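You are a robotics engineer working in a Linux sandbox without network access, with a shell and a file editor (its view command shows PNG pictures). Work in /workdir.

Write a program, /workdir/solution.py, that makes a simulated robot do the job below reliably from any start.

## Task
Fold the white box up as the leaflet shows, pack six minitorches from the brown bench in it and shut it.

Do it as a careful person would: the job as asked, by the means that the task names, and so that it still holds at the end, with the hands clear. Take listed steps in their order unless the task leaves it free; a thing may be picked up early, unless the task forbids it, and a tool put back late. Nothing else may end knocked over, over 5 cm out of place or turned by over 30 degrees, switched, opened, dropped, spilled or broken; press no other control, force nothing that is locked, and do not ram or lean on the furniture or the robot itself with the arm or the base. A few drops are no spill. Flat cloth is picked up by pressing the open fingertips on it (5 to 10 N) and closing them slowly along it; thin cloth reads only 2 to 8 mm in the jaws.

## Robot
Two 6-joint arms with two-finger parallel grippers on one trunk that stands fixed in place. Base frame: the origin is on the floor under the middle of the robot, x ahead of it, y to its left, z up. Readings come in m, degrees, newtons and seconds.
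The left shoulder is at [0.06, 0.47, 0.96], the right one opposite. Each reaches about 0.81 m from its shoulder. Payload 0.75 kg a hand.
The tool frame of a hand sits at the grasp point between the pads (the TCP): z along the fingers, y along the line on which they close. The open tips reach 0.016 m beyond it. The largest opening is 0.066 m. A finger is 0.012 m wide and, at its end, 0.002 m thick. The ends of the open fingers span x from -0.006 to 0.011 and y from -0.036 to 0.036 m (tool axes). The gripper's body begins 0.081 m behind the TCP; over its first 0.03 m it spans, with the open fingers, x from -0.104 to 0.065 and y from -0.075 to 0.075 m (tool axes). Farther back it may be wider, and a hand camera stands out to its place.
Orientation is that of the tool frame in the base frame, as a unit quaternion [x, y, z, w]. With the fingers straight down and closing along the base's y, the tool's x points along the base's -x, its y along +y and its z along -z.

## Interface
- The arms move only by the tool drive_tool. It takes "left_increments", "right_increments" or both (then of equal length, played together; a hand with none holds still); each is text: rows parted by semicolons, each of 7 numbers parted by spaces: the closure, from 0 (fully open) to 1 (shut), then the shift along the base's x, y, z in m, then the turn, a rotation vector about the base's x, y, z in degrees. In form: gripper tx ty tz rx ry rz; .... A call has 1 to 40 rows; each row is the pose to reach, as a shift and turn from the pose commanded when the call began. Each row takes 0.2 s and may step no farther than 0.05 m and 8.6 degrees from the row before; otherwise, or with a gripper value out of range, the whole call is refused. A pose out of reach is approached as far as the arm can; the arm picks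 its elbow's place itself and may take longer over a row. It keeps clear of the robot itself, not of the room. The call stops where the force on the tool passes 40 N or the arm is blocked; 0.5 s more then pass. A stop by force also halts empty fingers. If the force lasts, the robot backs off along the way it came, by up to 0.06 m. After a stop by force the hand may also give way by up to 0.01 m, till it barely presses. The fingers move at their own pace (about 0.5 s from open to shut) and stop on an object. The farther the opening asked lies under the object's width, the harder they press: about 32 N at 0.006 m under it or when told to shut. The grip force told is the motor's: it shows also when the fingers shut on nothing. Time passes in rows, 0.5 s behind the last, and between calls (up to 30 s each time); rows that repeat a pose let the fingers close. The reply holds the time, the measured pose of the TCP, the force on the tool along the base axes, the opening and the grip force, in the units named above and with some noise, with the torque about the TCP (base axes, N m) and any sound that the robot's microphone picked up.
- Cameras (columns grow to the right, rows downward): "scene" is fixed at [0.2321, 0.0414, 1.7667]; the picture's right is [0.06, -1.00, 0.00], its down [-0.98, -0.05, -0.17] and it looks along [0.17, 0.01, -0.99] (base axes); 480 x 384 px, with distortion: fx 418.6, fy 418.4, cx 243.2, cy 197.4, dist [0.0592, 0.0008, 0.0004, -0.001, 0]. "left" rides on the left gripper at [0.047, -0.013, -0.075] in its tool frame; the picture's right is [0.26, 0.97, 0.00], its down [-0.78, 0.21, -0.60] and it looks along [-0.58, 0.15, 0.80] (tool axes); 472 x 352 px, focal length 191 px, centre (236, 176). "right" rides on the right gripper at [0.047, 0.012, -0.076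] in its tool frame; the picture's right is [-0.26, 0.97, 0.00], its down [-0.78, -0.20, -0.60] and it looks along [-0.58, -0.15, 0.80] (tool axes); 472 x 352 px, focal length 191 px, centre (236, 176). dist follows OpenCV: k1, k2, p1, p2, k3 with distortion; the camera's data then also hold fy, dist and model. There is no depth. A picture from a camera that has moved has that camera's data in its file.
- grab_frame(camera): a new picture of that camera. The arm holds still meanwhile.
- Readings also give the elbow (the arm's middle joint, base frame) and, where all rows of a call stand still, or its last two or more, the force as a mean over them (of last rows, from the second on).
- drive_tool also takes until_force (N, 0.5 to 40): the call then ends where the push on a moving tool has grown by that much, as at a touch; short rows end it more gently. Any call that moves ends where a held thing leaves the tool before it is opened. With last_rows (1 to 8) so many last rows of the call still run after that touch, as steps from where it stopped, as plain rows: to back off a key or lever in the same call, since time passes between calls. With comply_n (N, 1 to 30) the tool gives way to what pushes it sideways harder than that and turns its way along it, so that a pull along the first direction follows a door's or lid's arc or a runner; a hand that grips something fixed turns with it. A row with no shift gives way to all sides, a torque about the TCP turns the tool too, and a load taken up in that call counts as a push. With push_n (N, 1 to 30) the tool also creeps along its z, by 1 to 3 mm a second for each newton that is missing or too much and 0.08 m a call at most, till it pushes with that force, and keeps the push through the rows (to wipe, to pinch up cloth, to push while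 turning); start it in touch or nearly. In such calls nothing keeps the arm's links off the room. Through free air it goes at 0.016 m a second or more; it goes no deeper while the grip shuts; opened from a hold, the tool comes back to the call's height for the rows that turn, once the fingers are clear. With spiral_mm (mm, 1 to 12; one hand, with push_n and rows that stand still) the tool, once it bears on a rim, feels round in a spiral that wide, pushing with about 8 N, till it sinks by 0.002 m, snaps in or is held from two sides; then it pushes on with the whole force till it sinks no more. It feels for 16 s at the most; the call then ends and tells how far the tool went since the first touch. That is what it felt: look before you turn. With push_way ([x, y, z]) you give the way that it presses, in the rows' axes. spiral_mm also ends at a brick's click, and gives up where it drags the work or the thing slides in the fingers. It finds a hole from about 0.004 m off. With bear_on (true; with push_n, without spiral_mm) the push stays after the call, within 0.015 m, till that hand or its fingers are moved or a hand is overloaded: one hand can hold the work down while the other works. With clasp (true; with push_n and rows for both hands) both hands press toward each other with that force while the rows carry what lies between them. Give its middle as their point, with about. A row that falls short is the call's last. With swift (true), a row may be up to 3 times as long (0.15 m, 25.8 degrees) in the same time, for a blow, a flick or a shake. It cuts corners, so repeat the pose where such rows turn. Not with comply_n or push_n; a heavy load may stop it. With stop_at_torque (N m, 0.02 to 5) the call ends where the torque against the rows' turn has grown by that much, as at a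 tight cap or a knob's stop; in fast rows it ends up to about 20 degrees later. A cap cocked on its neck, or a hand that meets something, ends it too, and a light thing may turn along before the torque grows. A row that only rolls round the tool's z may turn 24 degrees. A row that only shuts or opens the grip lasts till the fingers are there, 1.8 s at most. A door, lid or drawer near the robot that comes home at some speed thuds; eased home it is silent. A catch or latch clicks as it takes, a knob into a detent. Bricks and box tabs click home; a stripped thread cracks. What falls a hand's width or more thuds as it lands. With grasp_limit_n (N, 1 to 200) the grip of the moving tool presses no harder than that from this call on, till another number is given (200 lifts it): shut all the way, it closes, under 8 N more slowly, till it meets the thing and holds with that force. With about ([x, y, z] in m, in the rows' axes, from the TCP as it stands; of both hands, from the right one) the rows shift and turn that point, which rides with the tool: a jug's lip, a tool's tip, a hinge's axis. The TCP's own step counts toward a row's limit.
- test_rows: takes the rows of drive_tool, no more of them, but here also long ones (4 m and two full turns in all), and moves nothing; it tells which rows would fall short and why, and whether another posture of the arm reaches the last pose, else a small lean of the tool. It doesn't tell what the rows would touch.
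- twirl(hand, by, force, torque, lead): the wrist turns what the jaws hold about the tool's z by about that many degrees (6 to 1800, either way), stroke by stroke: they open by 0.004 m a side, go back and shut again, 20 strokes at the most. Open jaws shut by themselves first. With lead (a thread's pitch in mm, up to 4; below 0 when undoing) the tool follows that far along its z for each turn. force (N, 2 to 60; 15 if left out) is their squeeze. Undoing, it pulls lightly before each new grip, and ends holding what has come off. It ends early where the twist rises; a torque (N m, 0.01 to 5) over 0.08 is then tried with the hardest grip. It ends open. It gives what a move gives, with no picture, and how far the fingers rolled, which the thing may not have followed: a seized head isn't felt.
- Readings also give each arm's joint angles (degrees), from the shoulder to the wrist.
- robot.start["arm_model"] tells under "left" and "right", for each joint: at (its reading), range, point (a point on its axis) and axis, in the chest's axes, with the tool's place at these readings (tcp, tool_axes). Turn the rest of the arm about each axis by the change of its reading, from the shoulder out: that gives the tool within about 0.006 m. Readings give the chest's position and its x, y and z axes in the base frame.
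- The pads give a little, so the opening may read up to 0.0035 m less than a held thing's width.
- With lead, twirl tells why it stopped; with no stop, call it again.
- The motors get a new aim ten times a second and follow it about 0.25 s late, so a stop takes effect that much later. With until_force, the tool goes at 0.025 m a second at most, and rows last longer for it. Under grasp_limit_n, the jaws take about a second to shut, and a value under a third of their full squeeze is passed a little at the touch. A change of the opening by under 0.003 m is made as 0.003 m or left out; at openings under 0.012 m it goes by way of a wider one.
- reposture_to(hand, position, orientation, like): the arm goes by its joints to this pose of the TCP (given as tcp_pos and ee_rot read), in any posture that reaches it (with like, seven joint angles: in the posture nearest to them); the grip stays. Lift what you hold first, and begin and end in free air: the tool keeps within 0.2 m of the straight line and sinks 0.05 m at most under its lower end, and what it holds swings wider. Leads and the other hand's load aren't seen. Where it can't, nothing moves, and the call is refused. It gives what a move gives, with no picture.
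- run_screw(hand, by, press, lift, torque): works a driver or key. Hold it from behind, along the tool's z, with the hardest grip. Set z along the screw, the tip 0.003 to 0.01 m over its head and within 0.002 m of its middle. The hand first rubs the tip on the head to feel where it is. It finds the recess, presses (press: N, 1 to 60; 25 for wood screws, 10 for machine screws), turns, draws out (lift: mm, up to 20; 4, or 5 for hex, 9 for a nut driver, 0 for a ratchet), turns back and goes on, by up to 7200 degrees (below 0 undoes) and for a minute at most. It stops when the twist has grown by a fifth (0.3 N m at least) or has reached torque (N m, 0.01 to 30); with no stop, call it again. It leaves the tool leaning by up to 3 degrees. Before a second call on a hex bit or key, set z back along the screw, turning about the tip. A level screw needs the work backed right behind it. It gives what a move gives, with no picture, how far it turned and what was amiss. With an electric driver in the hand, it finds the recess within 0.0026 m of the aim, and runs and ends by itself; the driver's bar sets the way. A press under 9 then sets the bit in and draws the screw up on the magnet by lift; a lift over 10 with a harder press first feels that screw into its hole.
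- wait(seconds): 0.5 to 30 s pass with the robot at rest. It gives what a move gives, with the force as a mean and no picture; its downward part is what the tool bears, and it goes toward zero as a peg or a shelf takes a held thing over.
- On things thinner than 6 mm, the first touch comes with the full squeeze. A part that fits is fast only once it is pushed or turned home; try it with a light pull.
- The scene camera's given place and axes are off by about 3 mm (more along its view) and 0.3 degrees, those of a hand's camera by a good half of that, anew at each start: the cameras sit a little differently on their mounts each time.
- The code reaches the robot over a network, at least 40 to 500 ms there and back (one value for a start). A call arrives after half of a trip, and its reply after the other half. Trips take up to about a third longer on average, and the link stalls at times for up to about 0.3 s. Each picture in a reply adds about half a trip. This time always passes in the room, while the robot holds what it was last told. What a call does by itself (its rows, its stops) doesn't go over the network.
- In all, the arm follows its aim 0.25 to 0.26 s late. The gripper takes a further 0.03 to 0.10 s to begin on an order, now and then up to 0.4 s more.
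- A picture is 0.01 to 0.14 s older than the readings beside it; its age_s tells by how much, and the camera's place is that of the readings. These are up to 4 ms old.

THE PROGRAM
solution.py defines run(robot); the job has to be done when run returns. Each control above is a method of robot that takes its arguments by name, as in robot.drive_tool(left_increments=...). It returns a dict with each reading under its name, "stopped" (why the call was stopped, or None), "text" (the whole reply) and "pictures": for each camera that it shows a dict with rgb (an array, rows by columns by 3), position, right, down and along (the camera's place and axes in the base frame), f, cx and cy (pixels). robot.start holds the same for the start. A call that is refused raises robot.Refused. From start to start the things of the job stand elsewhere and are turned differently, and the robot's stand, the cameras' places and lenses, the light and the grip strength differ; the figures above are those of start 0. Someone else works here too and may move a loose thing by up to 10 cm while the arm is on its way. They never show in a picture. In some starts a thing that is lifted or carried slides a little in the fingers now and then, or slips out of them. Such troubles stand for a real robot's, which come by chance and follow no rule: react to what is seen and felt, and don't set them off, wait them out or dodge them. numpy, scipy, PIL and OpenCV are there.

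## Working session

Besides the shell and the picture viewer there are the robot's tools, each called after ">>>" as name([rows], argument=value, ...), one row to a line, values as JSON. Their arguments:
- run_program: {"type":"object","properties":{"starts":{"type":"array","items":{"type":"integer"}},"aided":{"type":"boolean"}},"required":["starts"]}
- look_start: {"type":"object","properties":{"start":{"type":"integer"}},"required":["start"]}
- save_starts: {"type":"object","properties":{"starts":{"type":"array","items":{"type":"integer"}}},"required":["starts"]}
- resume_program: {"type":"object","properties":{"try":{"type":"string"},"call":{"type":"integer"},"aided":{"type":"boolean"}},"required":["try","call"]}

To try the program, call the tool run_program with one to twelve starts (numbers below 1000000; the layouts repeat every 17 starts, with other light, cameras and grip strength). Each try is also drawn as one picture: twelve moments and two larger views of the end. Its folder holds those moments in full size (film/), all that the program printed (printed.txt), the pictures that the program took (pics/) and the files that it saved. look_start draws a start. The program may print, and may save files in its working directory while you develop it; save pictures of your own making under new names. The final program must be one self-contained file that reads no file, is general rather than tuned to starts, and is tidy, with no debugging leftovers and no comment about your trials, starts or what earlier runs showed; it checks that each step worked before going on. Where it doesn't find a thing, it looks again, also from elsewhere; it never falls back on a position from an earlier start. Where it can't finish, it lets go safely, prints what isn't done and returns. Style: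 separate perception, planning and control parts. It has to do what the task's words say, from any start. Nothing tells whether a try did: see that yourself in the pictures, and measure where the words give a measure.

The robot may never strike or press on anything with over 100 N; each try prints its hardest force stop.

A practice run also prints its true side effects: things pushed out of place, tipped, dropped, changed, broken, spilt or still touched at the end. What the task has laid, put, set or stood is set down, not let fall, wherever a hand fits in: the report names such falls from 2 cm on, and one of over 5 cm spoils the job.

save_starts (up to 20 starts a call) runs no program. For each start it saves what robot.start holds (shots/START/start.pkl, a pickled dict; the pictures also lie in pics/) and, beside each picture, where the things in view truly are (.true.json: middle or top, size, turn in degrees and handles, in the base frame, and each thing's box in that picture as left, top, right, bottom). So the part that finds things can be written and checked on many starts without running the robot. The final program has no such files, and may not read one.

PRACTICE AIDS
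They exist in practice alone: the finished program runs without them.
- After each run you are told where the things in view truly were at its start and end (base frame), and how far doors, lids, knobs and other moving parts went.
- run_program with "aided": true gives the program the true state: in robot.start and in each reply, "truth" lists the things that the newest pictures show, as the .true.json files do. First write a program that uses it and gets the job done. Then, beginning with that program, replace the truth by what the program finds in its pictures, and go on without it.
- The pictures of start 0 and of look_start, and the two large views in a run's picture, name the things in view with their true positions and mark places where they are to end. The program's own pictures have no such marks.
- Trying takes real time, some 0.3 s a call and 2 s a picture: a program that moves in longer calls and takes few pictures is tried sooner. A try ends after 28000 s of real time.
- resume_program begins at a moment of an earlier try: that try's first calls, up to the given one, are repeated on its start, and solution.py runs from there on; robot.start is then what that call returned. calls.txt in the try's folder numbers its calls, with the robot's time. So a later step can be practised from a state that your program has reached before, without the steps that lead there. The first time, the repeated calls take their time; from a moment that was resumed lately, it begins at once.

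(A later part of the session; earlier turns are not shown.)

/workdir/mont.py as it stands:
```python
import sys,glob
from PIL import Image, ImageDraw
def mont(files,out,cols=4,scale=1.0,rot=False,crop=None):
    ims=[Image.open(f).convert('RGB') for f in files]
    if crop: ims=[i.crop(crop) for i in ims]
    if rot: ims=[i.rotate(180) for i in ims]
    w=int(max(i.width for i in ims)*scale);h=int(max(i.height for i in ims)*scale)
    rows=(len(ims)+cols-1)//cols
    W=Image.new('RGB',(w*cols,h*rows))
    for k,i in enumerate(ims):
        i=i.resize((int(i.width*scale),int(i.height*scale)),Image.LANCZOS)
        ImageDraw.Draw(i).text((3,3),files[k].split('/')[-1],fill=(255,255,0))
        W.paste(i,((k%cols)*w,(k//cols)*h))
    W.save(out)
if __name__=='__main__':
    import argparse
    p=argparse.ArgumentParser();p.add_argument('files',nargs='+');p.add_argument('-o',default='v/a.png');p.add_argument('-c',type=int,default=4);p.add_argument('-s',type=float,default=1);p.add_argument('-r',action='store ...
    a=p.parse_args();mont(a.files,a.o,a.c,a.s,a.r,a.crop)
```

View /workdir/v/a.png

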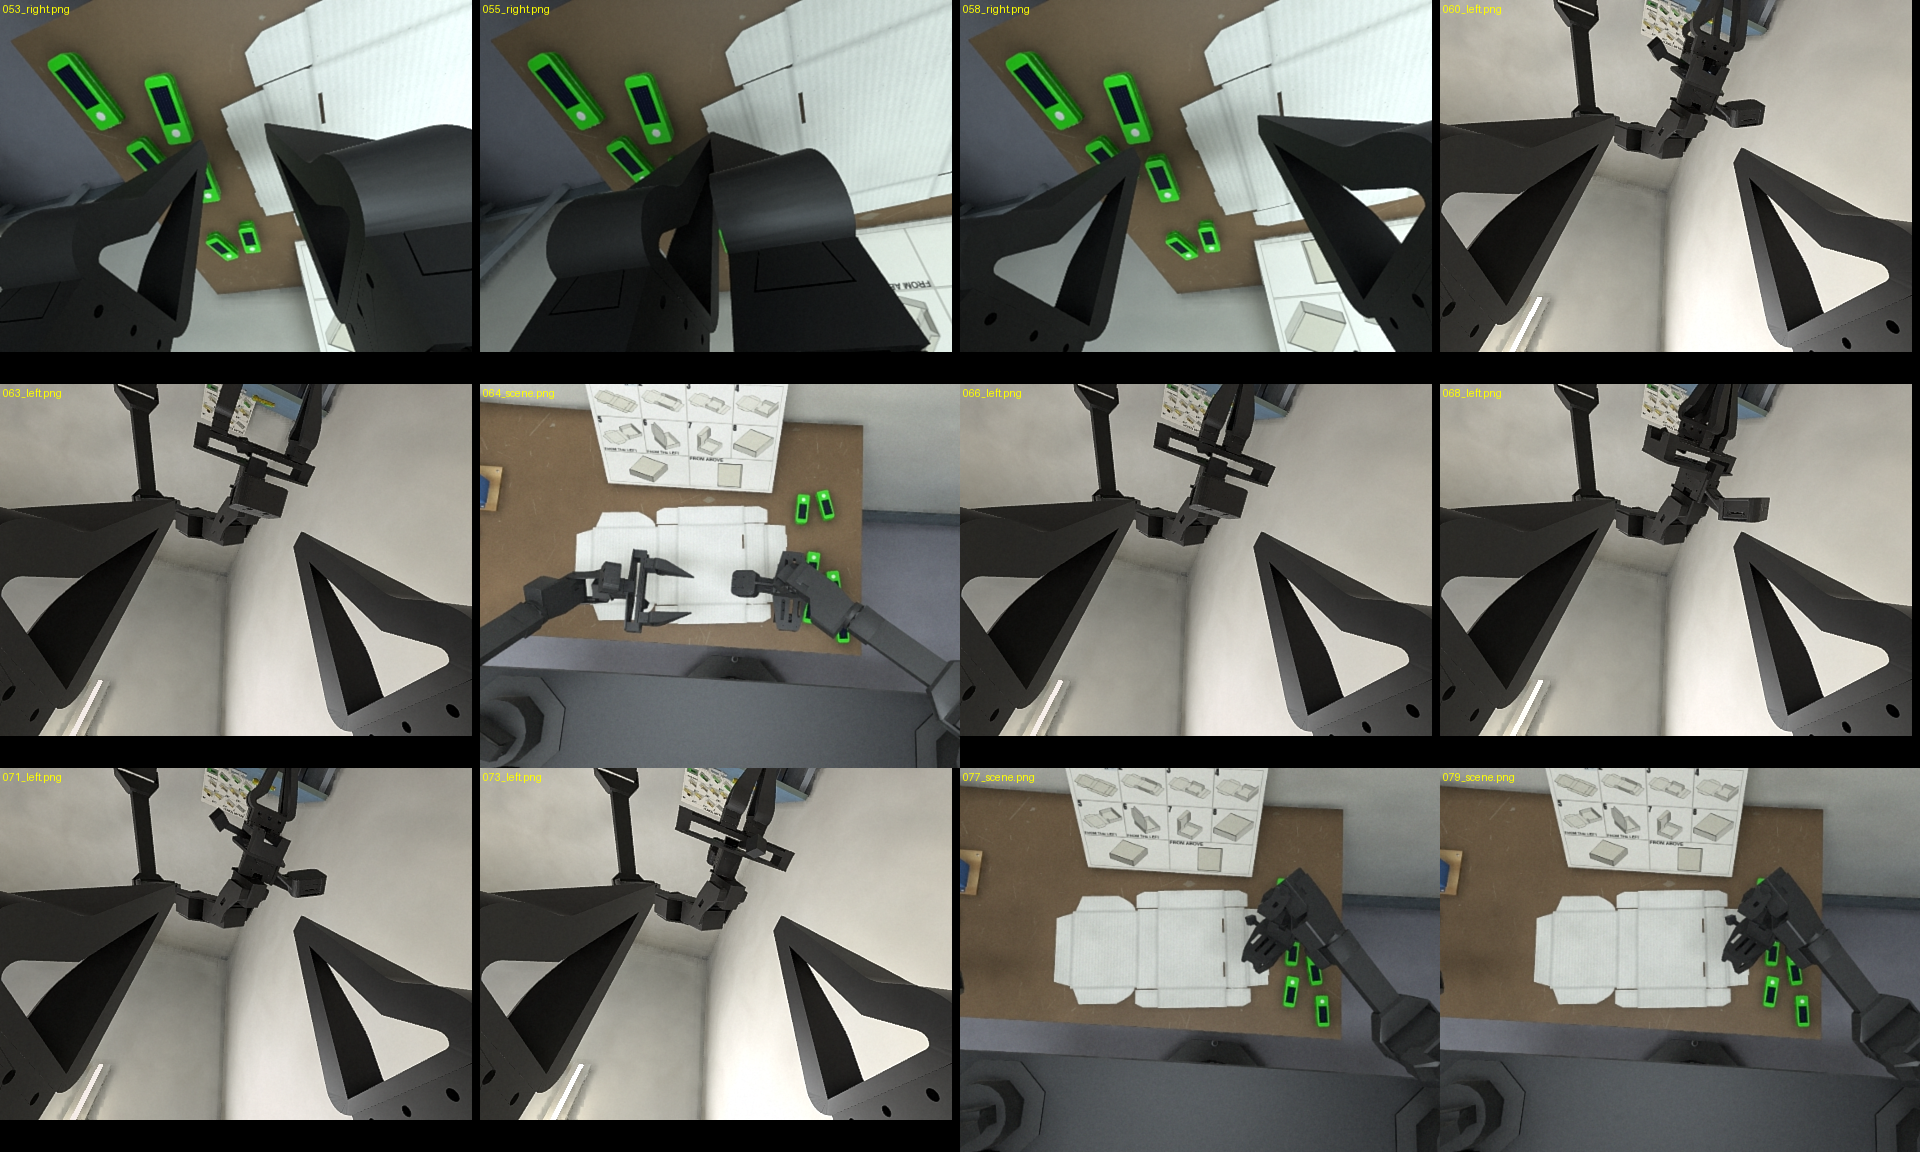

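```bash
cd /workdir; python3 -c "
import pickle
L=pickle.load(open('runs/004_start0/log.pkl','rb'))
for n,k,r in L[-4:]:
    if n=='drive_tool': print(r['text'][:700]); print(list(r.keys()))
"; P=runs/004_start0/pics; python3 mont.py $P/060_left.png $P/063_left.png $P/066_left.png $P/071_left.png -c 4 -s 3 --crop 180 0 340 170 -o v/a.png
```

```text
time_s: 80.0
left_tcp_pos: [0.297, 0.5175, 1.0041]
left_ee_rot: [-0.002, 1.0, -0.004, -0.009]
left_wrist_force: [-6.1, -2.0, -4.5]
left_wrist_torque: [-0.04, -0.11, -0.1]
left_finger_gap: 0.0661
left_grasp_force: 0.0
left_joint angles: [-11.5, -20.4, 0.0, 121.6, 0.2, 80.0, -11.5]
left_elbow: [0.012, 0.4599, 1.262]
right_tcp_pos: [0.3697, -0.0602, 0.984]
right_ee_rot: [0.844, 0.462, -0.207, -0.177]
right_wrist_force: [-16.0, -14.5, -5.2]
right_wrist_torque: [0.02, -0.1, 0.08]
right_finger_gap: 0.0
right_grasp_force: 25.0
right_joint angles: [43.3, 51.0, 0.0, 29.1, 28.7, 116.1, 175.0]
right_elbow: [0.2568, -0.284, 1.102]
right hand out of reach, approached as far as the arm can: row 6 (row 6: 
['stopped', 'text', 'time_s', 'left_tcp_pos', 'left_ee_rot', 'left_wrist_force', 'left_wrist_torque', 'left_finger_gap', 'left_grasp_force', 'left_joint angles', 'left_elbow', 'right_tcp_pos', 'right_ee_rot', 'right_wrist_force', 'right_wrist_torque', 'right_finger_gap', 'right_grasp_force', 'right_joint angles', 'right_elbow', 'right hand out of reach, approached as far as the arm can', "right joints allow a turn about the tool's z of", 'chest position', 'chest axes', 'truth', 'pictures']
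time_s: 81.1
left_tcp_pos: [0.2972, 0.5176, 1.0043]
left_ee_rot: [-0.002, 1.0, -0.004, -0.009]
left_wrist_force: [-6.2, -1.1, -4.0]
left_wrist_torque: [-0.06, -0.06, -0.09]
left_finger_gap: 0.0661
left_grasp_force: 0.0
left_joint angles: [-11.5, -20.4, 0.0, 121.6, 0.2, 80.0, -11.5]
left_elbow: [0.012, 0.4599, 1.262]
right_tcp_pos: [0.3691, -0.0587, 0.9854]
right_ee_rot: [0.842, 0.462, -0.208, -0.186]
right_wrist_force: [4.7, 4.6, 3.5]
right_wrist_torque: [-0.09, -0.02, 0.07]
right_finger_gap: 0.0
right_grasp_force: 25.1
right_joint angles: [43.1, 51.2, 0.0, 28.8, 29.7, 116.1, 175.1]
right_elbow: [0.258, -0.285, 1.102]
right hand out of reach, approached as far as the arm can: row 1 (row 1: j
['stopped', 'text', 'time_s', 'left_tcp_pos', 'left_ee_rot', 'left_wrist_force', 'left_wrist_torque', 'left_finger_gap', 'left_grasp_force', 'left_joint angles', 'left_elbow', 'right_tcp_pos', 'right_ee_rot', 'right_wrist_force', 'right_wrist_torque', 'right_finger_gap', 'right_grasp_force', 'right_joint angles', 'right_elbow', 'right hand out of reach, approached as far as the arm can', "right joints allow a turn about the tool's z of", 'chest position', 'chest axes', 'truth', 'pictures']
```

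View /workdir/v/a.png

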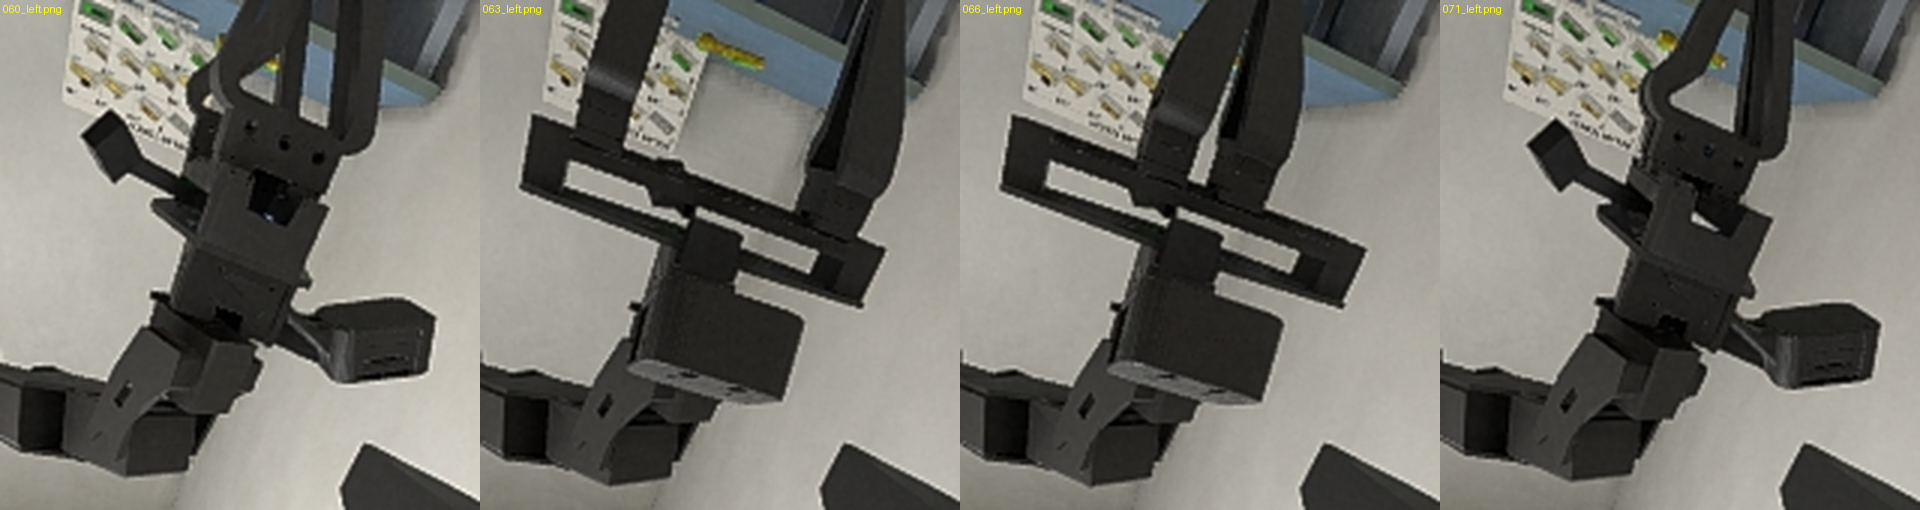

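```bash
cd /workdir; cat > exp/util.py <<'EOF'
import numpy as np, pickle, cv2
from scipy.spatial.transform import Rotation as Rot
np.set_printoptions(precision=4,suppress=True,linewidth=200)
def load(run): return pickle.load(open(f'/workdir/runs/{run}/log.pkl','rb'))
def shots(L):
    out=[];last=L[0][2]
    for n,k,r in L[1:]:
        if n=='note': continue
        if 'time_s' in r: last=r
        if n=='grab_frame': out.append((k['camera'],r['pictures'][k['camera']],last,r))
    return out
def camR(p):
    R=np.column_stack([p['right'],p['down'],p['along']]); u,_,v=np.linalg.svd(R); return u@v
def proj(p,P,R=None,t=None):
    if R is None: R=camR(p); t=p['position']
    q=(np.asarray(P)-t)@R; x=q[...,0]/q[...,2]; y=q[...,1]/q[...,2]
    if 'dist' in p:
        k1,k2,p1,p2,k3=p['dist']; r=x*x+y*y; s=1+r*(k1+r*(k2+r*k3))
        x,y=x*s+2*p1*x*y+p2*(r+2*x*x),y*s+p1*(r+2*y*y)+2*p2*x*y
    return np.stack([p['f']*x+p['cx'],p.get('fy',p['f'])*y+p['cy']],-1)
def Rz(d):
    a=np.radians(d); return np.array([[np.cos(a),-np.sin(a),0],[np.sin(a),np.cos(a),0],[0,0,1]])
EOF
cat > /tmp/t.py <<'EOF'
import sys; sys.path.insert(0,'/workdir/exp')
from util import *
L=load('004_start0'); S=shots(L)
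p=S[0][1]
c=np.array([0.4533,0.084,0.7426]); R=Rz(4.4)
s=0.0004
Y,X=np.meshgrid(np.arange(0.36,-0.22,-s),np.arange(0.17,-0.17,-s))
P=np.stack([X,Y,0*X],-1)@R.T+c
uv=proj(p,P).astype(np.float32)-0.5
im=cv2.remap(p['rgb'],uv[...,0],uv[...,1],cv2.INTER_CUBIC)
for y in range(-200,360,20):
    u=int((0.36-y/1000)/s); cv2.line(im,(u,0),(u,im.shape[0]),(255,0,0) if y%100==0 else (120,160,255),1); cv2.putText(im,str(y),(u+2,12),0,0.4,(255,255,0))
for x in range(-160,170,20):
    v=int((0.17-x/1000)/s); cv2.line(im,(0,v),(im.shape[1],v),(255,0,0) if x%100==0 else (120,160,255),1); cv2.putText(im,str(x),(2,v-2),0,0.4,(255,255,0))
cv2.imwrite('/workdir/v/a.png',im[...,::-1])
EOF
python3 /tmp/t.py
```

```text
(no output)
```

View /workdir/v/a.png

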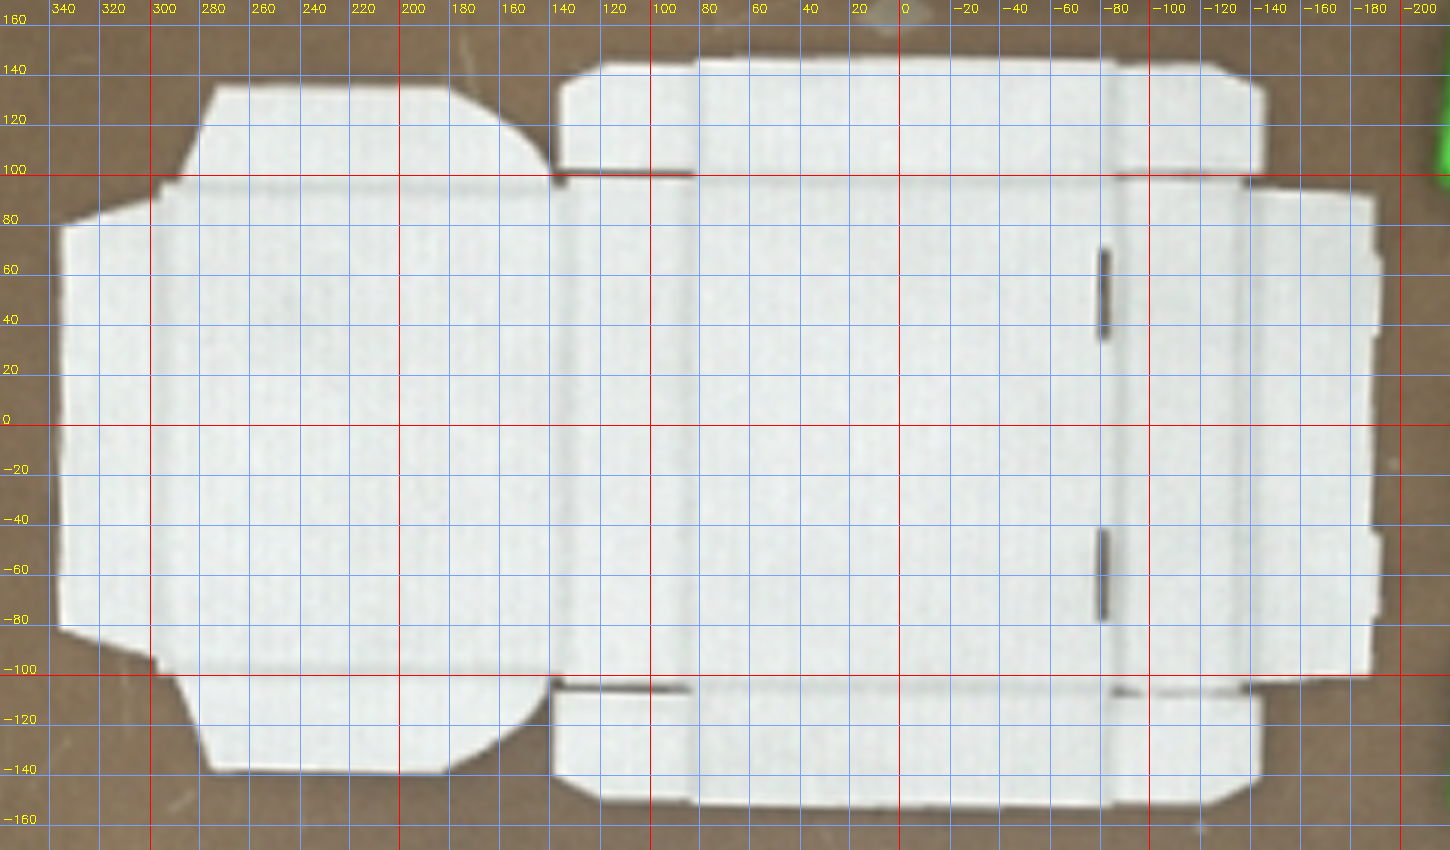

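```bash
cd /workdir; cat > /tmp/t.py <<'EOF'
import sys; sys.path.insert(0,'/workdir/exp')
from util import *
from scipy.optimize import least_squares
from scipy.ndimage import map_coordinates
L=load('004_start0'); S=shots(L)
c=np.array([0.4533,0.084,0.7426]); RB=Rz(4.4)
half=[(0,336),(80,336),(92,298),(98,298),(98,290),(137,275),(137,182),(126,162),(114,148),(100,140),(104,137.5),(138,137.5),(147,119),(147,83),(149.6,83),(149.6,-83),(148,-83),(148,-124),(138,-144),(103.5,-144),(99,-138),(96,-189),(73,-189),(72,-192),(39,-192),(38,-189),(0,-189)]
out=np.array(half+[(-x,y) for x,y in half[::-1]][1:-1])/1000
def samples(poly,ds=0.004):
    P=[];T=[]
    for a,b in zip(poly,np.roll(poly,-1,0)):
        l=np.linalg.norm(b-a)
        if l<0.012: continue
        n=int(l/ds)
        for k in range(n): P.append(a+(b-a)*(k+.5)/n); T.append((b-a)/l)
    return np.array(P),np.array(T)
P2,T2=samples(out)
N2=np.c_[-T2[:,1],T2[:,0]]  # outward
W=lambda q,z=0: np.c_[q,np.full(len(q),z)]@RB.T+c
def pose(p,x): return Rot.from_rotvec(x[:3]).as_matrix()@camR(p), p['position']+x[3:]
def fit(p):
    g=p['rgb'].astype(float).mean(2); h,w=g.shape
    def meas(x,rad):
        R,t=pose(p,x)
        low=((W(P2+N2*.001)-W(P2))*(t-W(P2))).sum(1)>0
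        PW=W(P2); PW[low,2]-=0.0026
        u=proj(p,PW,R,t); u2=proj(p,PW+W(T2*.001)-c,R,t); tt=u2-u; tt/=np.linalg.norm(tt,axis=1)[:,None]
        n=np.c_[-tt[:,1],tt[:,0]]; o=proj(p,PW+W(N2*.001)-c,R,t)-u; n*=np.sign((n*o).sum(1))[:,None]
        s=np.arange(-rad-3,rad+3.1,.5); q=u[:,None]+n[:,None]*s[None,:,None]-0.5
        v=map_coordinates(g,[q[...,1],q[...,0]],order=1,cval=np.nan)
        d=v[:,4:-8]-v[:,8:-4]; ins=v[:,:-12]; outs=v[:,12:]; s=s[6:-6]
        d=np.where((ins>150)&(outs>70)&(outs<140),d,0); d=np.nan_to_num(d)
        k=d.argmax(1); ok=(d.max(1)>30)&(((PW-t)@R)[:,2]>0.03)&(k>0)&(k<len(s)-1)
        off=np.zeros(len(k))
        for i in np.where(ok)[0]:
            seg=v[i,k[i]:k[i]+13]; off[i]=s[k[i]]-3+0.5*(np.clip((seg-seg[-1])/(seg[0]-seg[-1]),-.2,1.2).sum()-.5)
        return PW[ok],(u+n*off[:,None])[ok],n[ok]
    x=np.zeros(6)
    for rad in (25,20,12,8,5,3,3):
        PW,U,N=meas(x,rad)
        if len(PW)<20: return None
        f=lambda x:np.r_[((proj(p,PW,*pose(p,x))-U)*N).sum(1),x[3:]/0.02*(rad/3)**2,x[:3]/.1]
        x=least_squares(f,x,loss='cauchy',f_scale=rad/5).x
    r=f(x)[:-6]
    return x,len(PW),np.median(abs(r))
res=[]
for i,(cam,p,rd,_) in enumerate(S[:23]):
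    if cam=='scene': continue
    o=fit(p)
    if o is None: print(i,'fail'); continue
    x,n,m=o; R,t=pose(p,x)
    tcp=np.array(rd[cam+'_tcp_pos']); dR=Rot.from_rotvec(x[:3]).as_matrix()
    tt=t+dR@(tcp-p['position'])
    print(i,cam,n,round(m,2),'rot',np.degrees(x[:3]).round(1),'dtcp',((tt-tcp)*1000).round(1),np.round(rd[cam+'_joint angles']))
    res.append((i,cam,x,rd))
pickle.dump(res,open('/tmp/res.pkl','wb'))
# mosaic
s=0.0003
Y,X=np.meshgrid(np.arange(0.35,-0.20,-s),np.arange(0.16,-0.16,-s))
P=np.stack([X,Y,0*X],-1)@RB.T+c
best=np.full(X.shape,9.);im=np.zeros(X.shape+(3,),np.uint8)
for i,cam,x,rd in res:
    p=S[i][1];R,t=pose(p,x); uv=proj(p,P,R,t).astype(np.float32)-.5
    a=cv2.remap(p['rgb'],uv[...,0],uv[...,1],cv2.INTER_CUBIC)
    m=cv2.erode((cv2.morphologyEx((p['rgb'].mean(2)>66).astype(np.uint8),cv2.MORPH_CLOSE,np.ones((9,9)))),np.ones((7,7)))
    m=cv2.remap(m,uv[...,0],uv[...,1],cv2.INTER_NEAREST)>0
    d=np.linalg.norm(P-t,axis=-1)**2/(t[2]-.74); ok=m&(d<best)&(((P-t)@R)[...,2]>0)
    im[ok]=a[ok];best[ok]=d[ok]
q=np.c_[(0.35-out[:,1])/s,(0.16-out[:,0])/s]
cv2.polylines(im,[np.round(q*16).astype(np.int32)],True,(255,0,0),1,cv2.LINE_AA,4)
cv2.imwrite('/workdir/v/a.png',im[...,::-1])
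EOF
python3 /tmp/t.py
```

```text
1 left 119 0.09 rot [-0.5 -0.5  3.1] dtcp [-1.9 -4.  -1.6] [43. 39.  0. 62.  0. 79. 43.]
2 left 79 0.08 rot [-0.4 -0.5  3.2] dtcp [-1.5 -4.2 -1.6] [43. 46.  0. 67.  0. 66. 43.]
3 left 168 0.17 rot [-0.6 -0.7  2.9] dtcp [-3.  -4.2 -3.2] [58. 51.  0. 59. -0. 70. 57.]
4 left 162 0.17 rot [-0.4 -0.7  3. ] dtcp [-1.4 -4.4 -1.2] [ 42.  26.   0. 108.   0.  47.  42.]
5 left 91 0.14 rot [-0.4 -1.1  2.8] dtcp [-0.9 -2.4 -2.2] [ 22.  21.   0. 117.   1.  43.  22.]
6 left 38 0.19 rot [ 0.3 -1.2  3.6] dtcp [-0.8 -3.  -2.1] [19. 42.  0. 76.  1. 62. 19.]
7 left 42 0.44 rot [6.7 0.2 3.4] dtcp [  0.3 -18.9  16.6] [27. 54.  0. 56. 17. 64. 21.]
8 left 67 0.1 rot [-1.5  1.3  2.2] dtcp [-2.  -0.6  0.4] [41. 70.  0. 26. 15. 60. 34.]
9 left 107 0.09 rot [-0.3  1.9  1.8] dtcp [ 2.2  1.9 -2.2] [ 28.  37.   0.  97.  64.  44. -19.]
10 left 123 0.09 rot [0.3 1.4 2.5] dtcp [-2.2 -1.5 -1.2] [  28.   37.    0.   97.   64.   44. -108.]
11 left 157 0.14 rot [-0.3 -0.8  3.1] dtcp [-3.  -4.5 -1.7] [ 42.  31.   0.  93.   1.  58. -48.]
12 left 105 0.12 rot [-2.2 -0.1  2.4] dtcp [-3.  -5.5 -1.5] [ 53.  23.   0. 114. -56.  33.  99.]
13 right 84 0.13 rot [-0.7  0.5 -2. ] dtcp [ 2.7 -1.1  1.5] [51. 41.  0. 60. -0. 80. 51.]
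14 right 113 0.11 rot [-0.7  0.2 -2.1] dtcp [ 1.2 -0.6  0.7] [57. 51.  0. 59. -0. 71. 57.]
15 right 23 0.21 rot [ 0.6  1.5 -1.9] dtcp [ 2.3 -3.7 -1.3] [40. 55.  0. 53. 14. 62. 35.]
16 right 104 0.09 rot [-0.1  0.9 -1.2] dtcp [ 0.6 -2.8 -2.9] [53. 58.  0. 52. 14. 36. 39.]
17 right 152 0.15 rot [-0.5  1.1 -1. ] dtcp [-1.2 -2.4 -2. ] [ 48.  62.   0.  46.  43.  46. -66.]
18 right 209 0.09 rot [-0.7 -0.2 -1.8] dtcp [ 0.7 -2.1 -1. ] [ 54.  58.   0.  44.   1.  80. -37.]
19 right 101 0.08 rot [ 0.7 -0.4 -1.3] dtcp [ 0.9 -3.4 -1.2] [ 66.  55.   0.  55. -37.  60.  82.]
20 right 77 0.1 rot [-0.9 -0.1 -2. ] dtcp [ 1.  -0.8 -0. ] [53. 32.  0. 77. -0. 73. 53.]
21 right 60 0.09 rot [-1.  -0.5 -2.1] dtcp [-0.  -0.5 -0.8] [53. 32.  0. 77. -0. 73. 53.]
22 right 119 0.11 rot [-0.7 -0.1 -2. ] dtcp [ 0.8 -1.2 -0.4] [53. 31.  0. 77. -0. 72. 53.]
```

View /workdir/v/a.png

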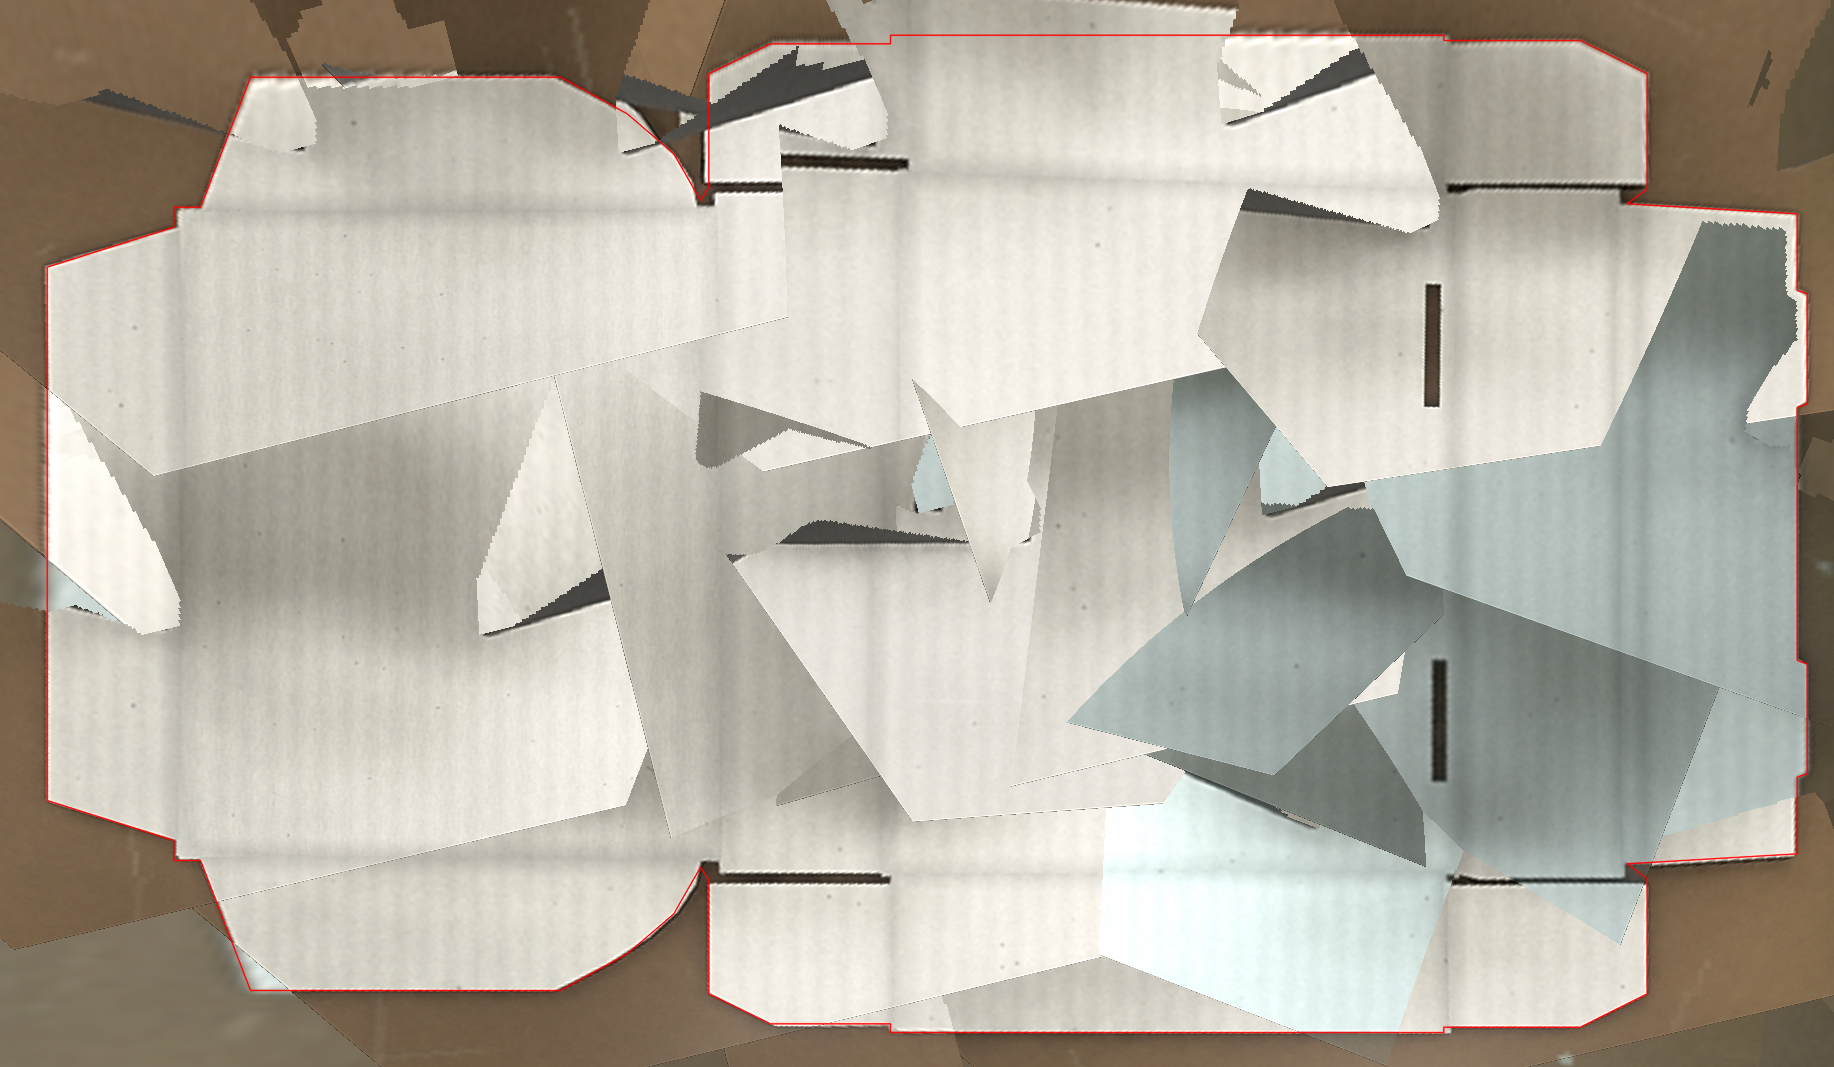

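```bash
cd /workdir; cat > /tmp/t.py <<'EOF'
import sys; sys.path.insert(0,'/workdir/exp')
from util import *
L=load('004_start0'); S=shots(L)
cam,p,rd,_=S[23]
Rt=Rot.from_quat(rd[cam+'_ee_rot']).as_matrix(); t=np.array(rd[cam+'_tcp_pos'])
print(cam,Rt.T@(p['position']-t)); print(Rt.T@camR(p))
for i in (1,5,13,20):
    cam2,p2,rd2,_=S[i]; R2=Rot.from_quat(rd2[cam2+'_ee_rot']).as_matrix(); t2=np.array(rd2[cam2+'_tcp_pos']); print(cam2,R2.T@(p2['position']-t2),Rot.from_matrix(R2.T@camR(p2)).as_rotvec())
s=0.00015
ims=[]
for yy in (0.033,-0.033):
    Z,X=np.meshgrid(np.arange(-0.085,0.025,s),np.arange(0.05,-0.04,-s))
    P=np.stack([X,0*X+yy,Z],-1)@Rt.T+t
    uv=proj(p,P).astype(np.float32)-0.5
    im=cv2.remap((255*(p['rgb']/255.)**.5).astype(np.uint8),uv[...,0],uv[...,1],cv2.INTER_CUBIC)
    for z in range(-80,25,10):
        u=int((z/1000+.085)/s); cv2.line(im,(u,0),(u,im.shape[0]),(255,0,0) if z==0 else (120,160,255),1); cv2.putText(im,str(z),(u+2,12),0,0.4,(255,0,0))
    for x in range(-40,50,10):
        v=int((0.05-x/1000)/s); cv2.line(im,(0,v),(im.shape[1],v),(255,0,0) if x==0 else (120,160,255),1); cv2.putText(im,str(x),(2,v-2),0,0.4,(255,0,0))
    ims.append(im)
cv2.imwrite('/workdir/v/a.png',np.hstack(ims)[...,::-1])
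EOF
python3 /tmp/t.py
```

```text
left [ 0.0478 -0.0105 -0.0746]
[[ 0.2567 -0.773  -0.5801]
 [ 0.9665  0.2072  0.1516]
 [ 0.003  -0.5996  0.8003]]
left [ 0.0454 -0.0131 -0.0754] [-0.544  -0.4187  1.2632]
left [ 0.0459 -0.0123 -0.0749] [-0.5413 -0.4188  1.2664]
right [ 0.0463  0.0134 -0.0754] [-0.449  -0.5834  1.7602]
right [ 0.0468  0.0123 -0.0756] [-0.4476 -0.5807  1.7599]
```

View /workdir/v/a.png

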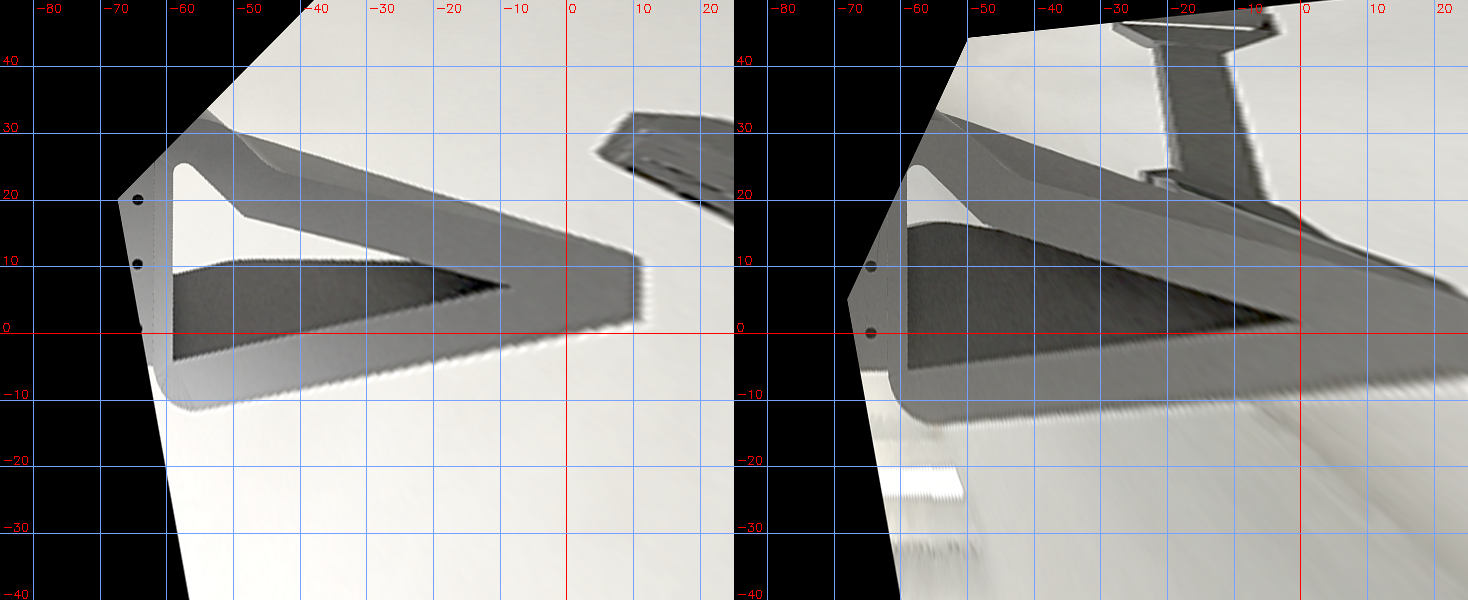

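```bash
cd /workdir; cat > /tmp/t.py <<'EOF'
import sys; sys.path.insert(0,'/workdir/exp')
from util import *
L=load('004_start0'); S=shots(L)
cam,p,rd,_=S[23]
im=cv2.resize((255*(p['rgb'][100:352]/255.)**.5).astype(np.uint8),None,fx=4,fy=4,interpolation=cv2.INTER_CUBIC)
for u in range(0,472,20): cv2.line(im,(u*4,0),(u*4,1008),(120,160,255),1); cv2.putText(im,str(u),(u*4+2,12),0,0.4,(255,0,0))
for v in range(100,352,20): cv2.line(im,(0,(v-100)*4),(1888,(v-100)*4),(120,160,255),1); cv2.putText(im,str(v),(2,(v-100)*4-2),0,0.4,(255,0,0))
cv2.imwrite('/workdir/v/a.png',im[...,::-1])
st=L[0][2]
for cam in('left','right'):
    p=st['pictures'][cam];Rt=Rot.from_quat(st[cam+'_ee_rot']).as_matrix(); t=np.array(st[cam+'_tcp_pos'])
    print(cam,Rt.T@(p['position']-t)); print(Rt.T@camR(p))
for i in range(17):
    st=pickle.load(open(f'/workdir/shots/{i}/start.pkl','rb'));o=[]
    for cam in('left','right'):
        p=st['pictures'][cam];Rt=Rot.from_quat(st[cam+'_ee_rot']).as_matrix(); t=np.array(st[cam+'_tcp_pos'])
        o+=[(Rt.T@(p['position']-t)*1000).round(1),np.degrees(Rot.from_matrix(Rt.T@camR(p)).as_rotvec()).round(1),p['f']]
    if i<8: print(*o)
EOF
python3 /tmp/t.py
```

```text
left [ 0.046  -0.0128 -0.0748]
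[[ 0.2572 -0.7757 -0.5763]
 [ 0.9664  0.2075  0.152 ]
 [ 0.0017 -0.596   0.803 ]]
right [ 0.047   0.0122 -0.0756]
[[-0.2556 -0.7764 -0.5761]
 [ 0.9668 -0.2048 -0.1529]
 [ 0.0007 -0.596   0.803 ]]
[ 46.  -12.8 -74.8] [-31.1 -24.   72.3] 191.3 [ 47.   12.2 -75.6] [-25.6 -33.3 100.8] 191.3
[ 47.  -11.5 -74.8] [-31.4 -23.9  72.3] 191.3 [ 47.   12.8 -75.5] [-25.8 -33.4 100.8] 191.3
[ 46.7 -13.2 -74.9] [-31.2 -23.9  72.5] 191.3 [ 47.   12.5 -75.6] [-25.8 -33.3 100.9] 191.3
[ 46.3 -11.6 -74.8] [-31.  -23.9  72.5] 191.3 [ 46.8  12.7 -75.5] [-25.6 -33.3 100.8] 191.3
[ 46.4 -11.6 -75.1] [-31.1 -24.   72.4] 191.3 [ 46.8  12.7 -75.3] [-25.6 -33.5 100.8] 191.3
[ 47.7 -11.4 -74.9] [-31.2 -24.   72.3] 191.3 [ 47.2  12.8 -75.9] [-25.8 -33.3 100.8] 191.3
[ 47.1 -14.  -75. ] [-31.1 -23.8  72.5] 191.3 [ 47.5  12.7 -75.7] [-25.6 -33.4 100.9] 191.3
[ 47.4 -13.4 -74.9] [-31.3 -24.   72.4] 191.3 [ 47.   12.1 -75.4] [-25.8 -33.3 100.9] 191.3
```

View /workdir/v/a.png

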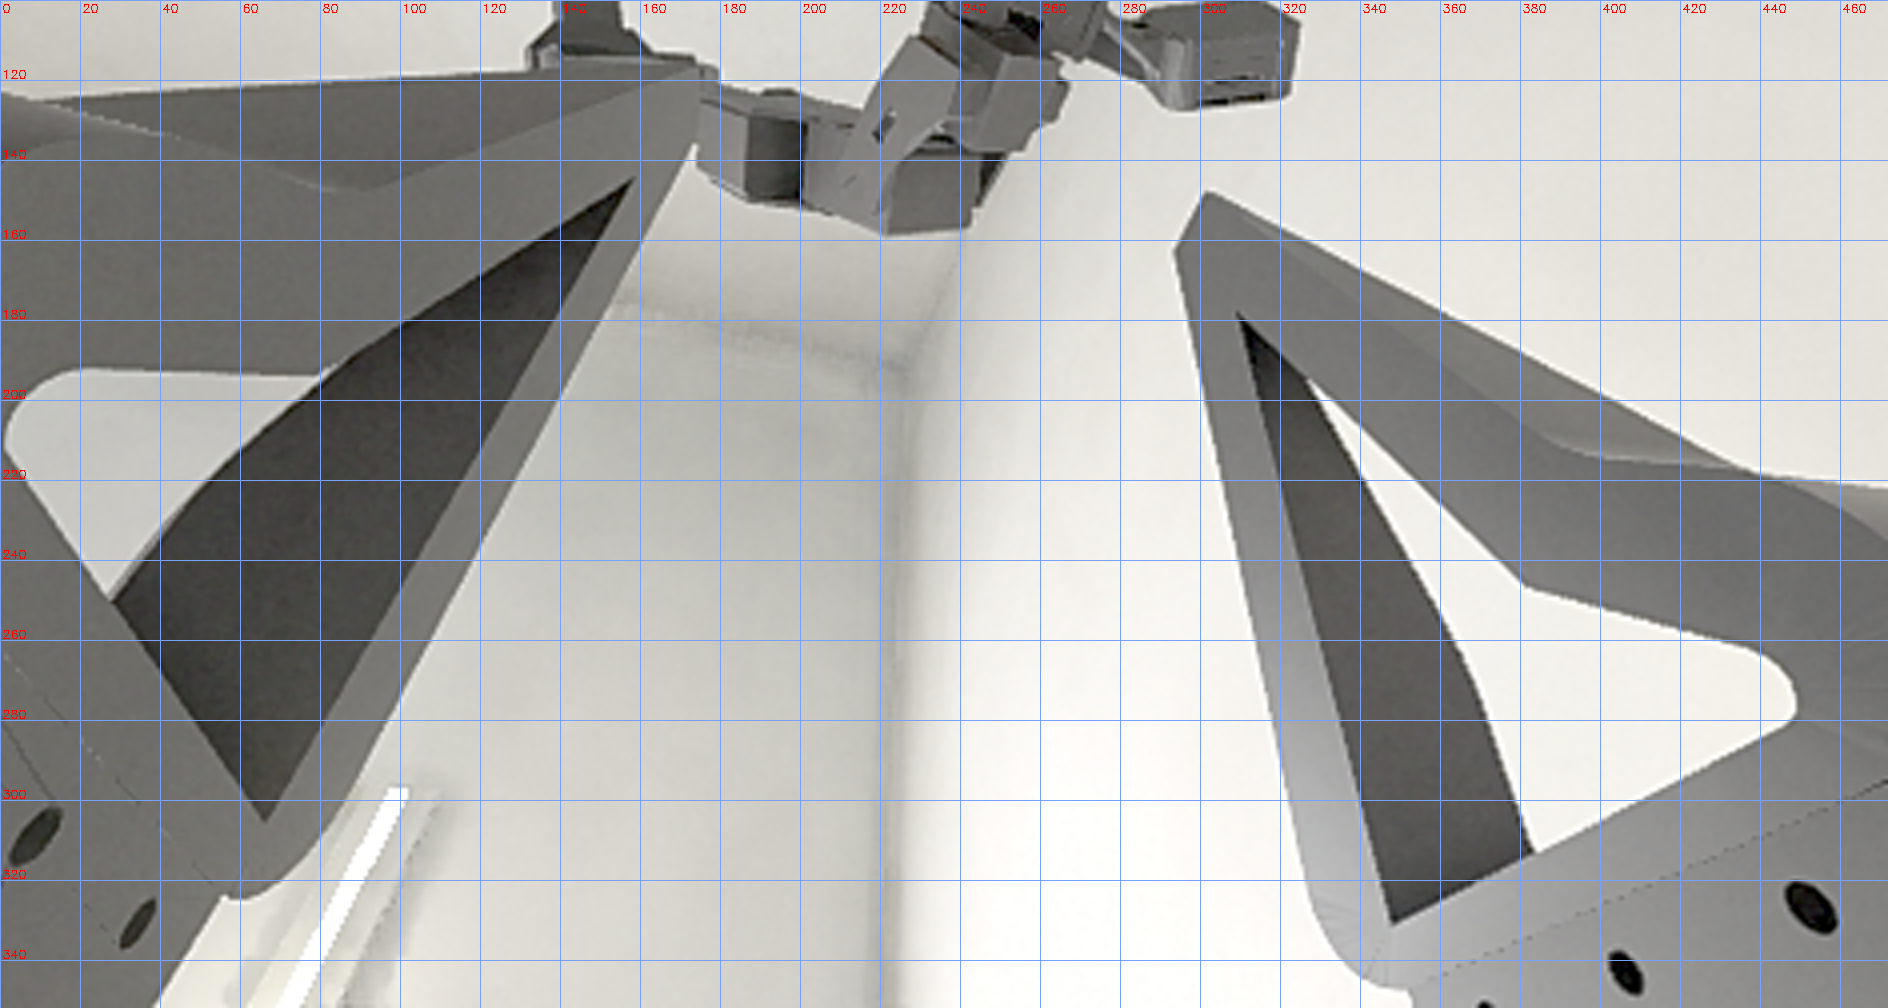

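```bash
cd /workdir; cat > /tmp/t.py <<'EOF'
import sys; sys.path.insert(0,'/workdir/exp')
from util import *
from scipy.optimize import least_squares
M={'left':[],'right':[]}
for i in range(17):
    st=pickle.load(open(f'/workdir/shots/{i}/start.pkl','rb'));o=[]
    for cam in('left','right'):
        p=st['pictures'][cam];Rt=Rot.from_quat(st[cam+'_ee_rot']).as_matrix(); t=np.array(st[cam+'_tcp_pos'])
        M[cam].append((Rt.T@(p['position']-t),Rt.T@camR(p),p['rgb']))
for cam in M:
    t=np.mean([m[0] for m in M[cam]],0); R=Rot.from_matrix([m[1] for m in M[cam]]).mean()
    print(cam,t,np.std([m[0] for m in M[cam]],0),np.degrees(R.as_rotvec()));print(R.as_matrix())
    if cam=='left': tl,Rl=t,R.as_matrix()
im=np.vstack([np.hstack([cv2.resize((255*(np.mean([m[2] for m in M[c]],0)/255)**.6).astype(np.uint8),None,fx=2,fy=2) for c in M])])
cv2.imwrite('/workdir/v/a.png',im[...,::-1])
p={'f':191.3,'cx':236,'cy':176}
pairs={'tip+x':((173.5,116.5),(301.5,147.7)),'tip-x':((173.5,136),(293.5,162)),'hole apex':((158.5,144),(309,177.5)),'hole low':((66,305.5),(347.5,331)),'kink':((88,147),(392,213)),'hole kink':((81,194),(381,247)),'screw1':((34,331),(406.5,343)),'screw2':((8.5,309),(452.5,327)),'corner':((60,324.5),(345,346))}
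for n,(a,b) in pairs.items():
    f=lambda x:np.r_[proj(p,x*[1,-1,1],Rl,tl)-a,proj(p,x,Rl,tl)-b]
    s=least_squares(f,np.array([0,.033,0.]));print(n,(s.x*1000).round(1),s.fun.round(1))
EOF
python3 /tmp/t.py
```

```text
left [ 0.047  -0.0123 -0.0749] [0.0007 0.0009 0.0002] [-31.1488 -23.9691  72.3822]
[[ 0.2569 -0.7756 -0.5766]
 [ 0.9664  0.2063  0.1531]
 [ 0.0002 -0.5966  0.8025]]
right [ 0.0472  0.0126 -0.0756] [0.0002 0.0002 0.0002] [-25.6968 -33.4013 100.781 ]
[[-0.2559 -0.7754 -0.5772]
 [ 0.9667 -0.2052 -0.1529]
 [ 0.0002 -0.5971  0.8021]]
tip+x [ 9.9 32.5 13.1] [ 0.1 -0.4 -0.1  0.4]
tip-x [ 1.4 31.3 11. ] [ 0.2 -1.  -0.3  1.1]
hole apex [ 4.6 33.4 -5.3] [ 0.  -0.2 -0.1  0.2]
hole low [-13.2  38.  -56.8] [ 0.  -0.3 -0.   0.4]
kink [ 21.5  36.5 -40.5] [-0.2  0.8  0.2 -1. ]
hole kink [ 13.1  36.5 -45.4] [-0.   0.1  0.  -0.1]
screw1 [  8.5  31.1 -65.8] [ 0.6 -7.2 -0.8  9.8]
screw2 [ 18.4  30.1 -66.3] [ 0.9 -9.6 -1.3 13.8]
corner [-17.4  38.6 -59.4] [ 0.  -0.5 -0.   0.6]
```

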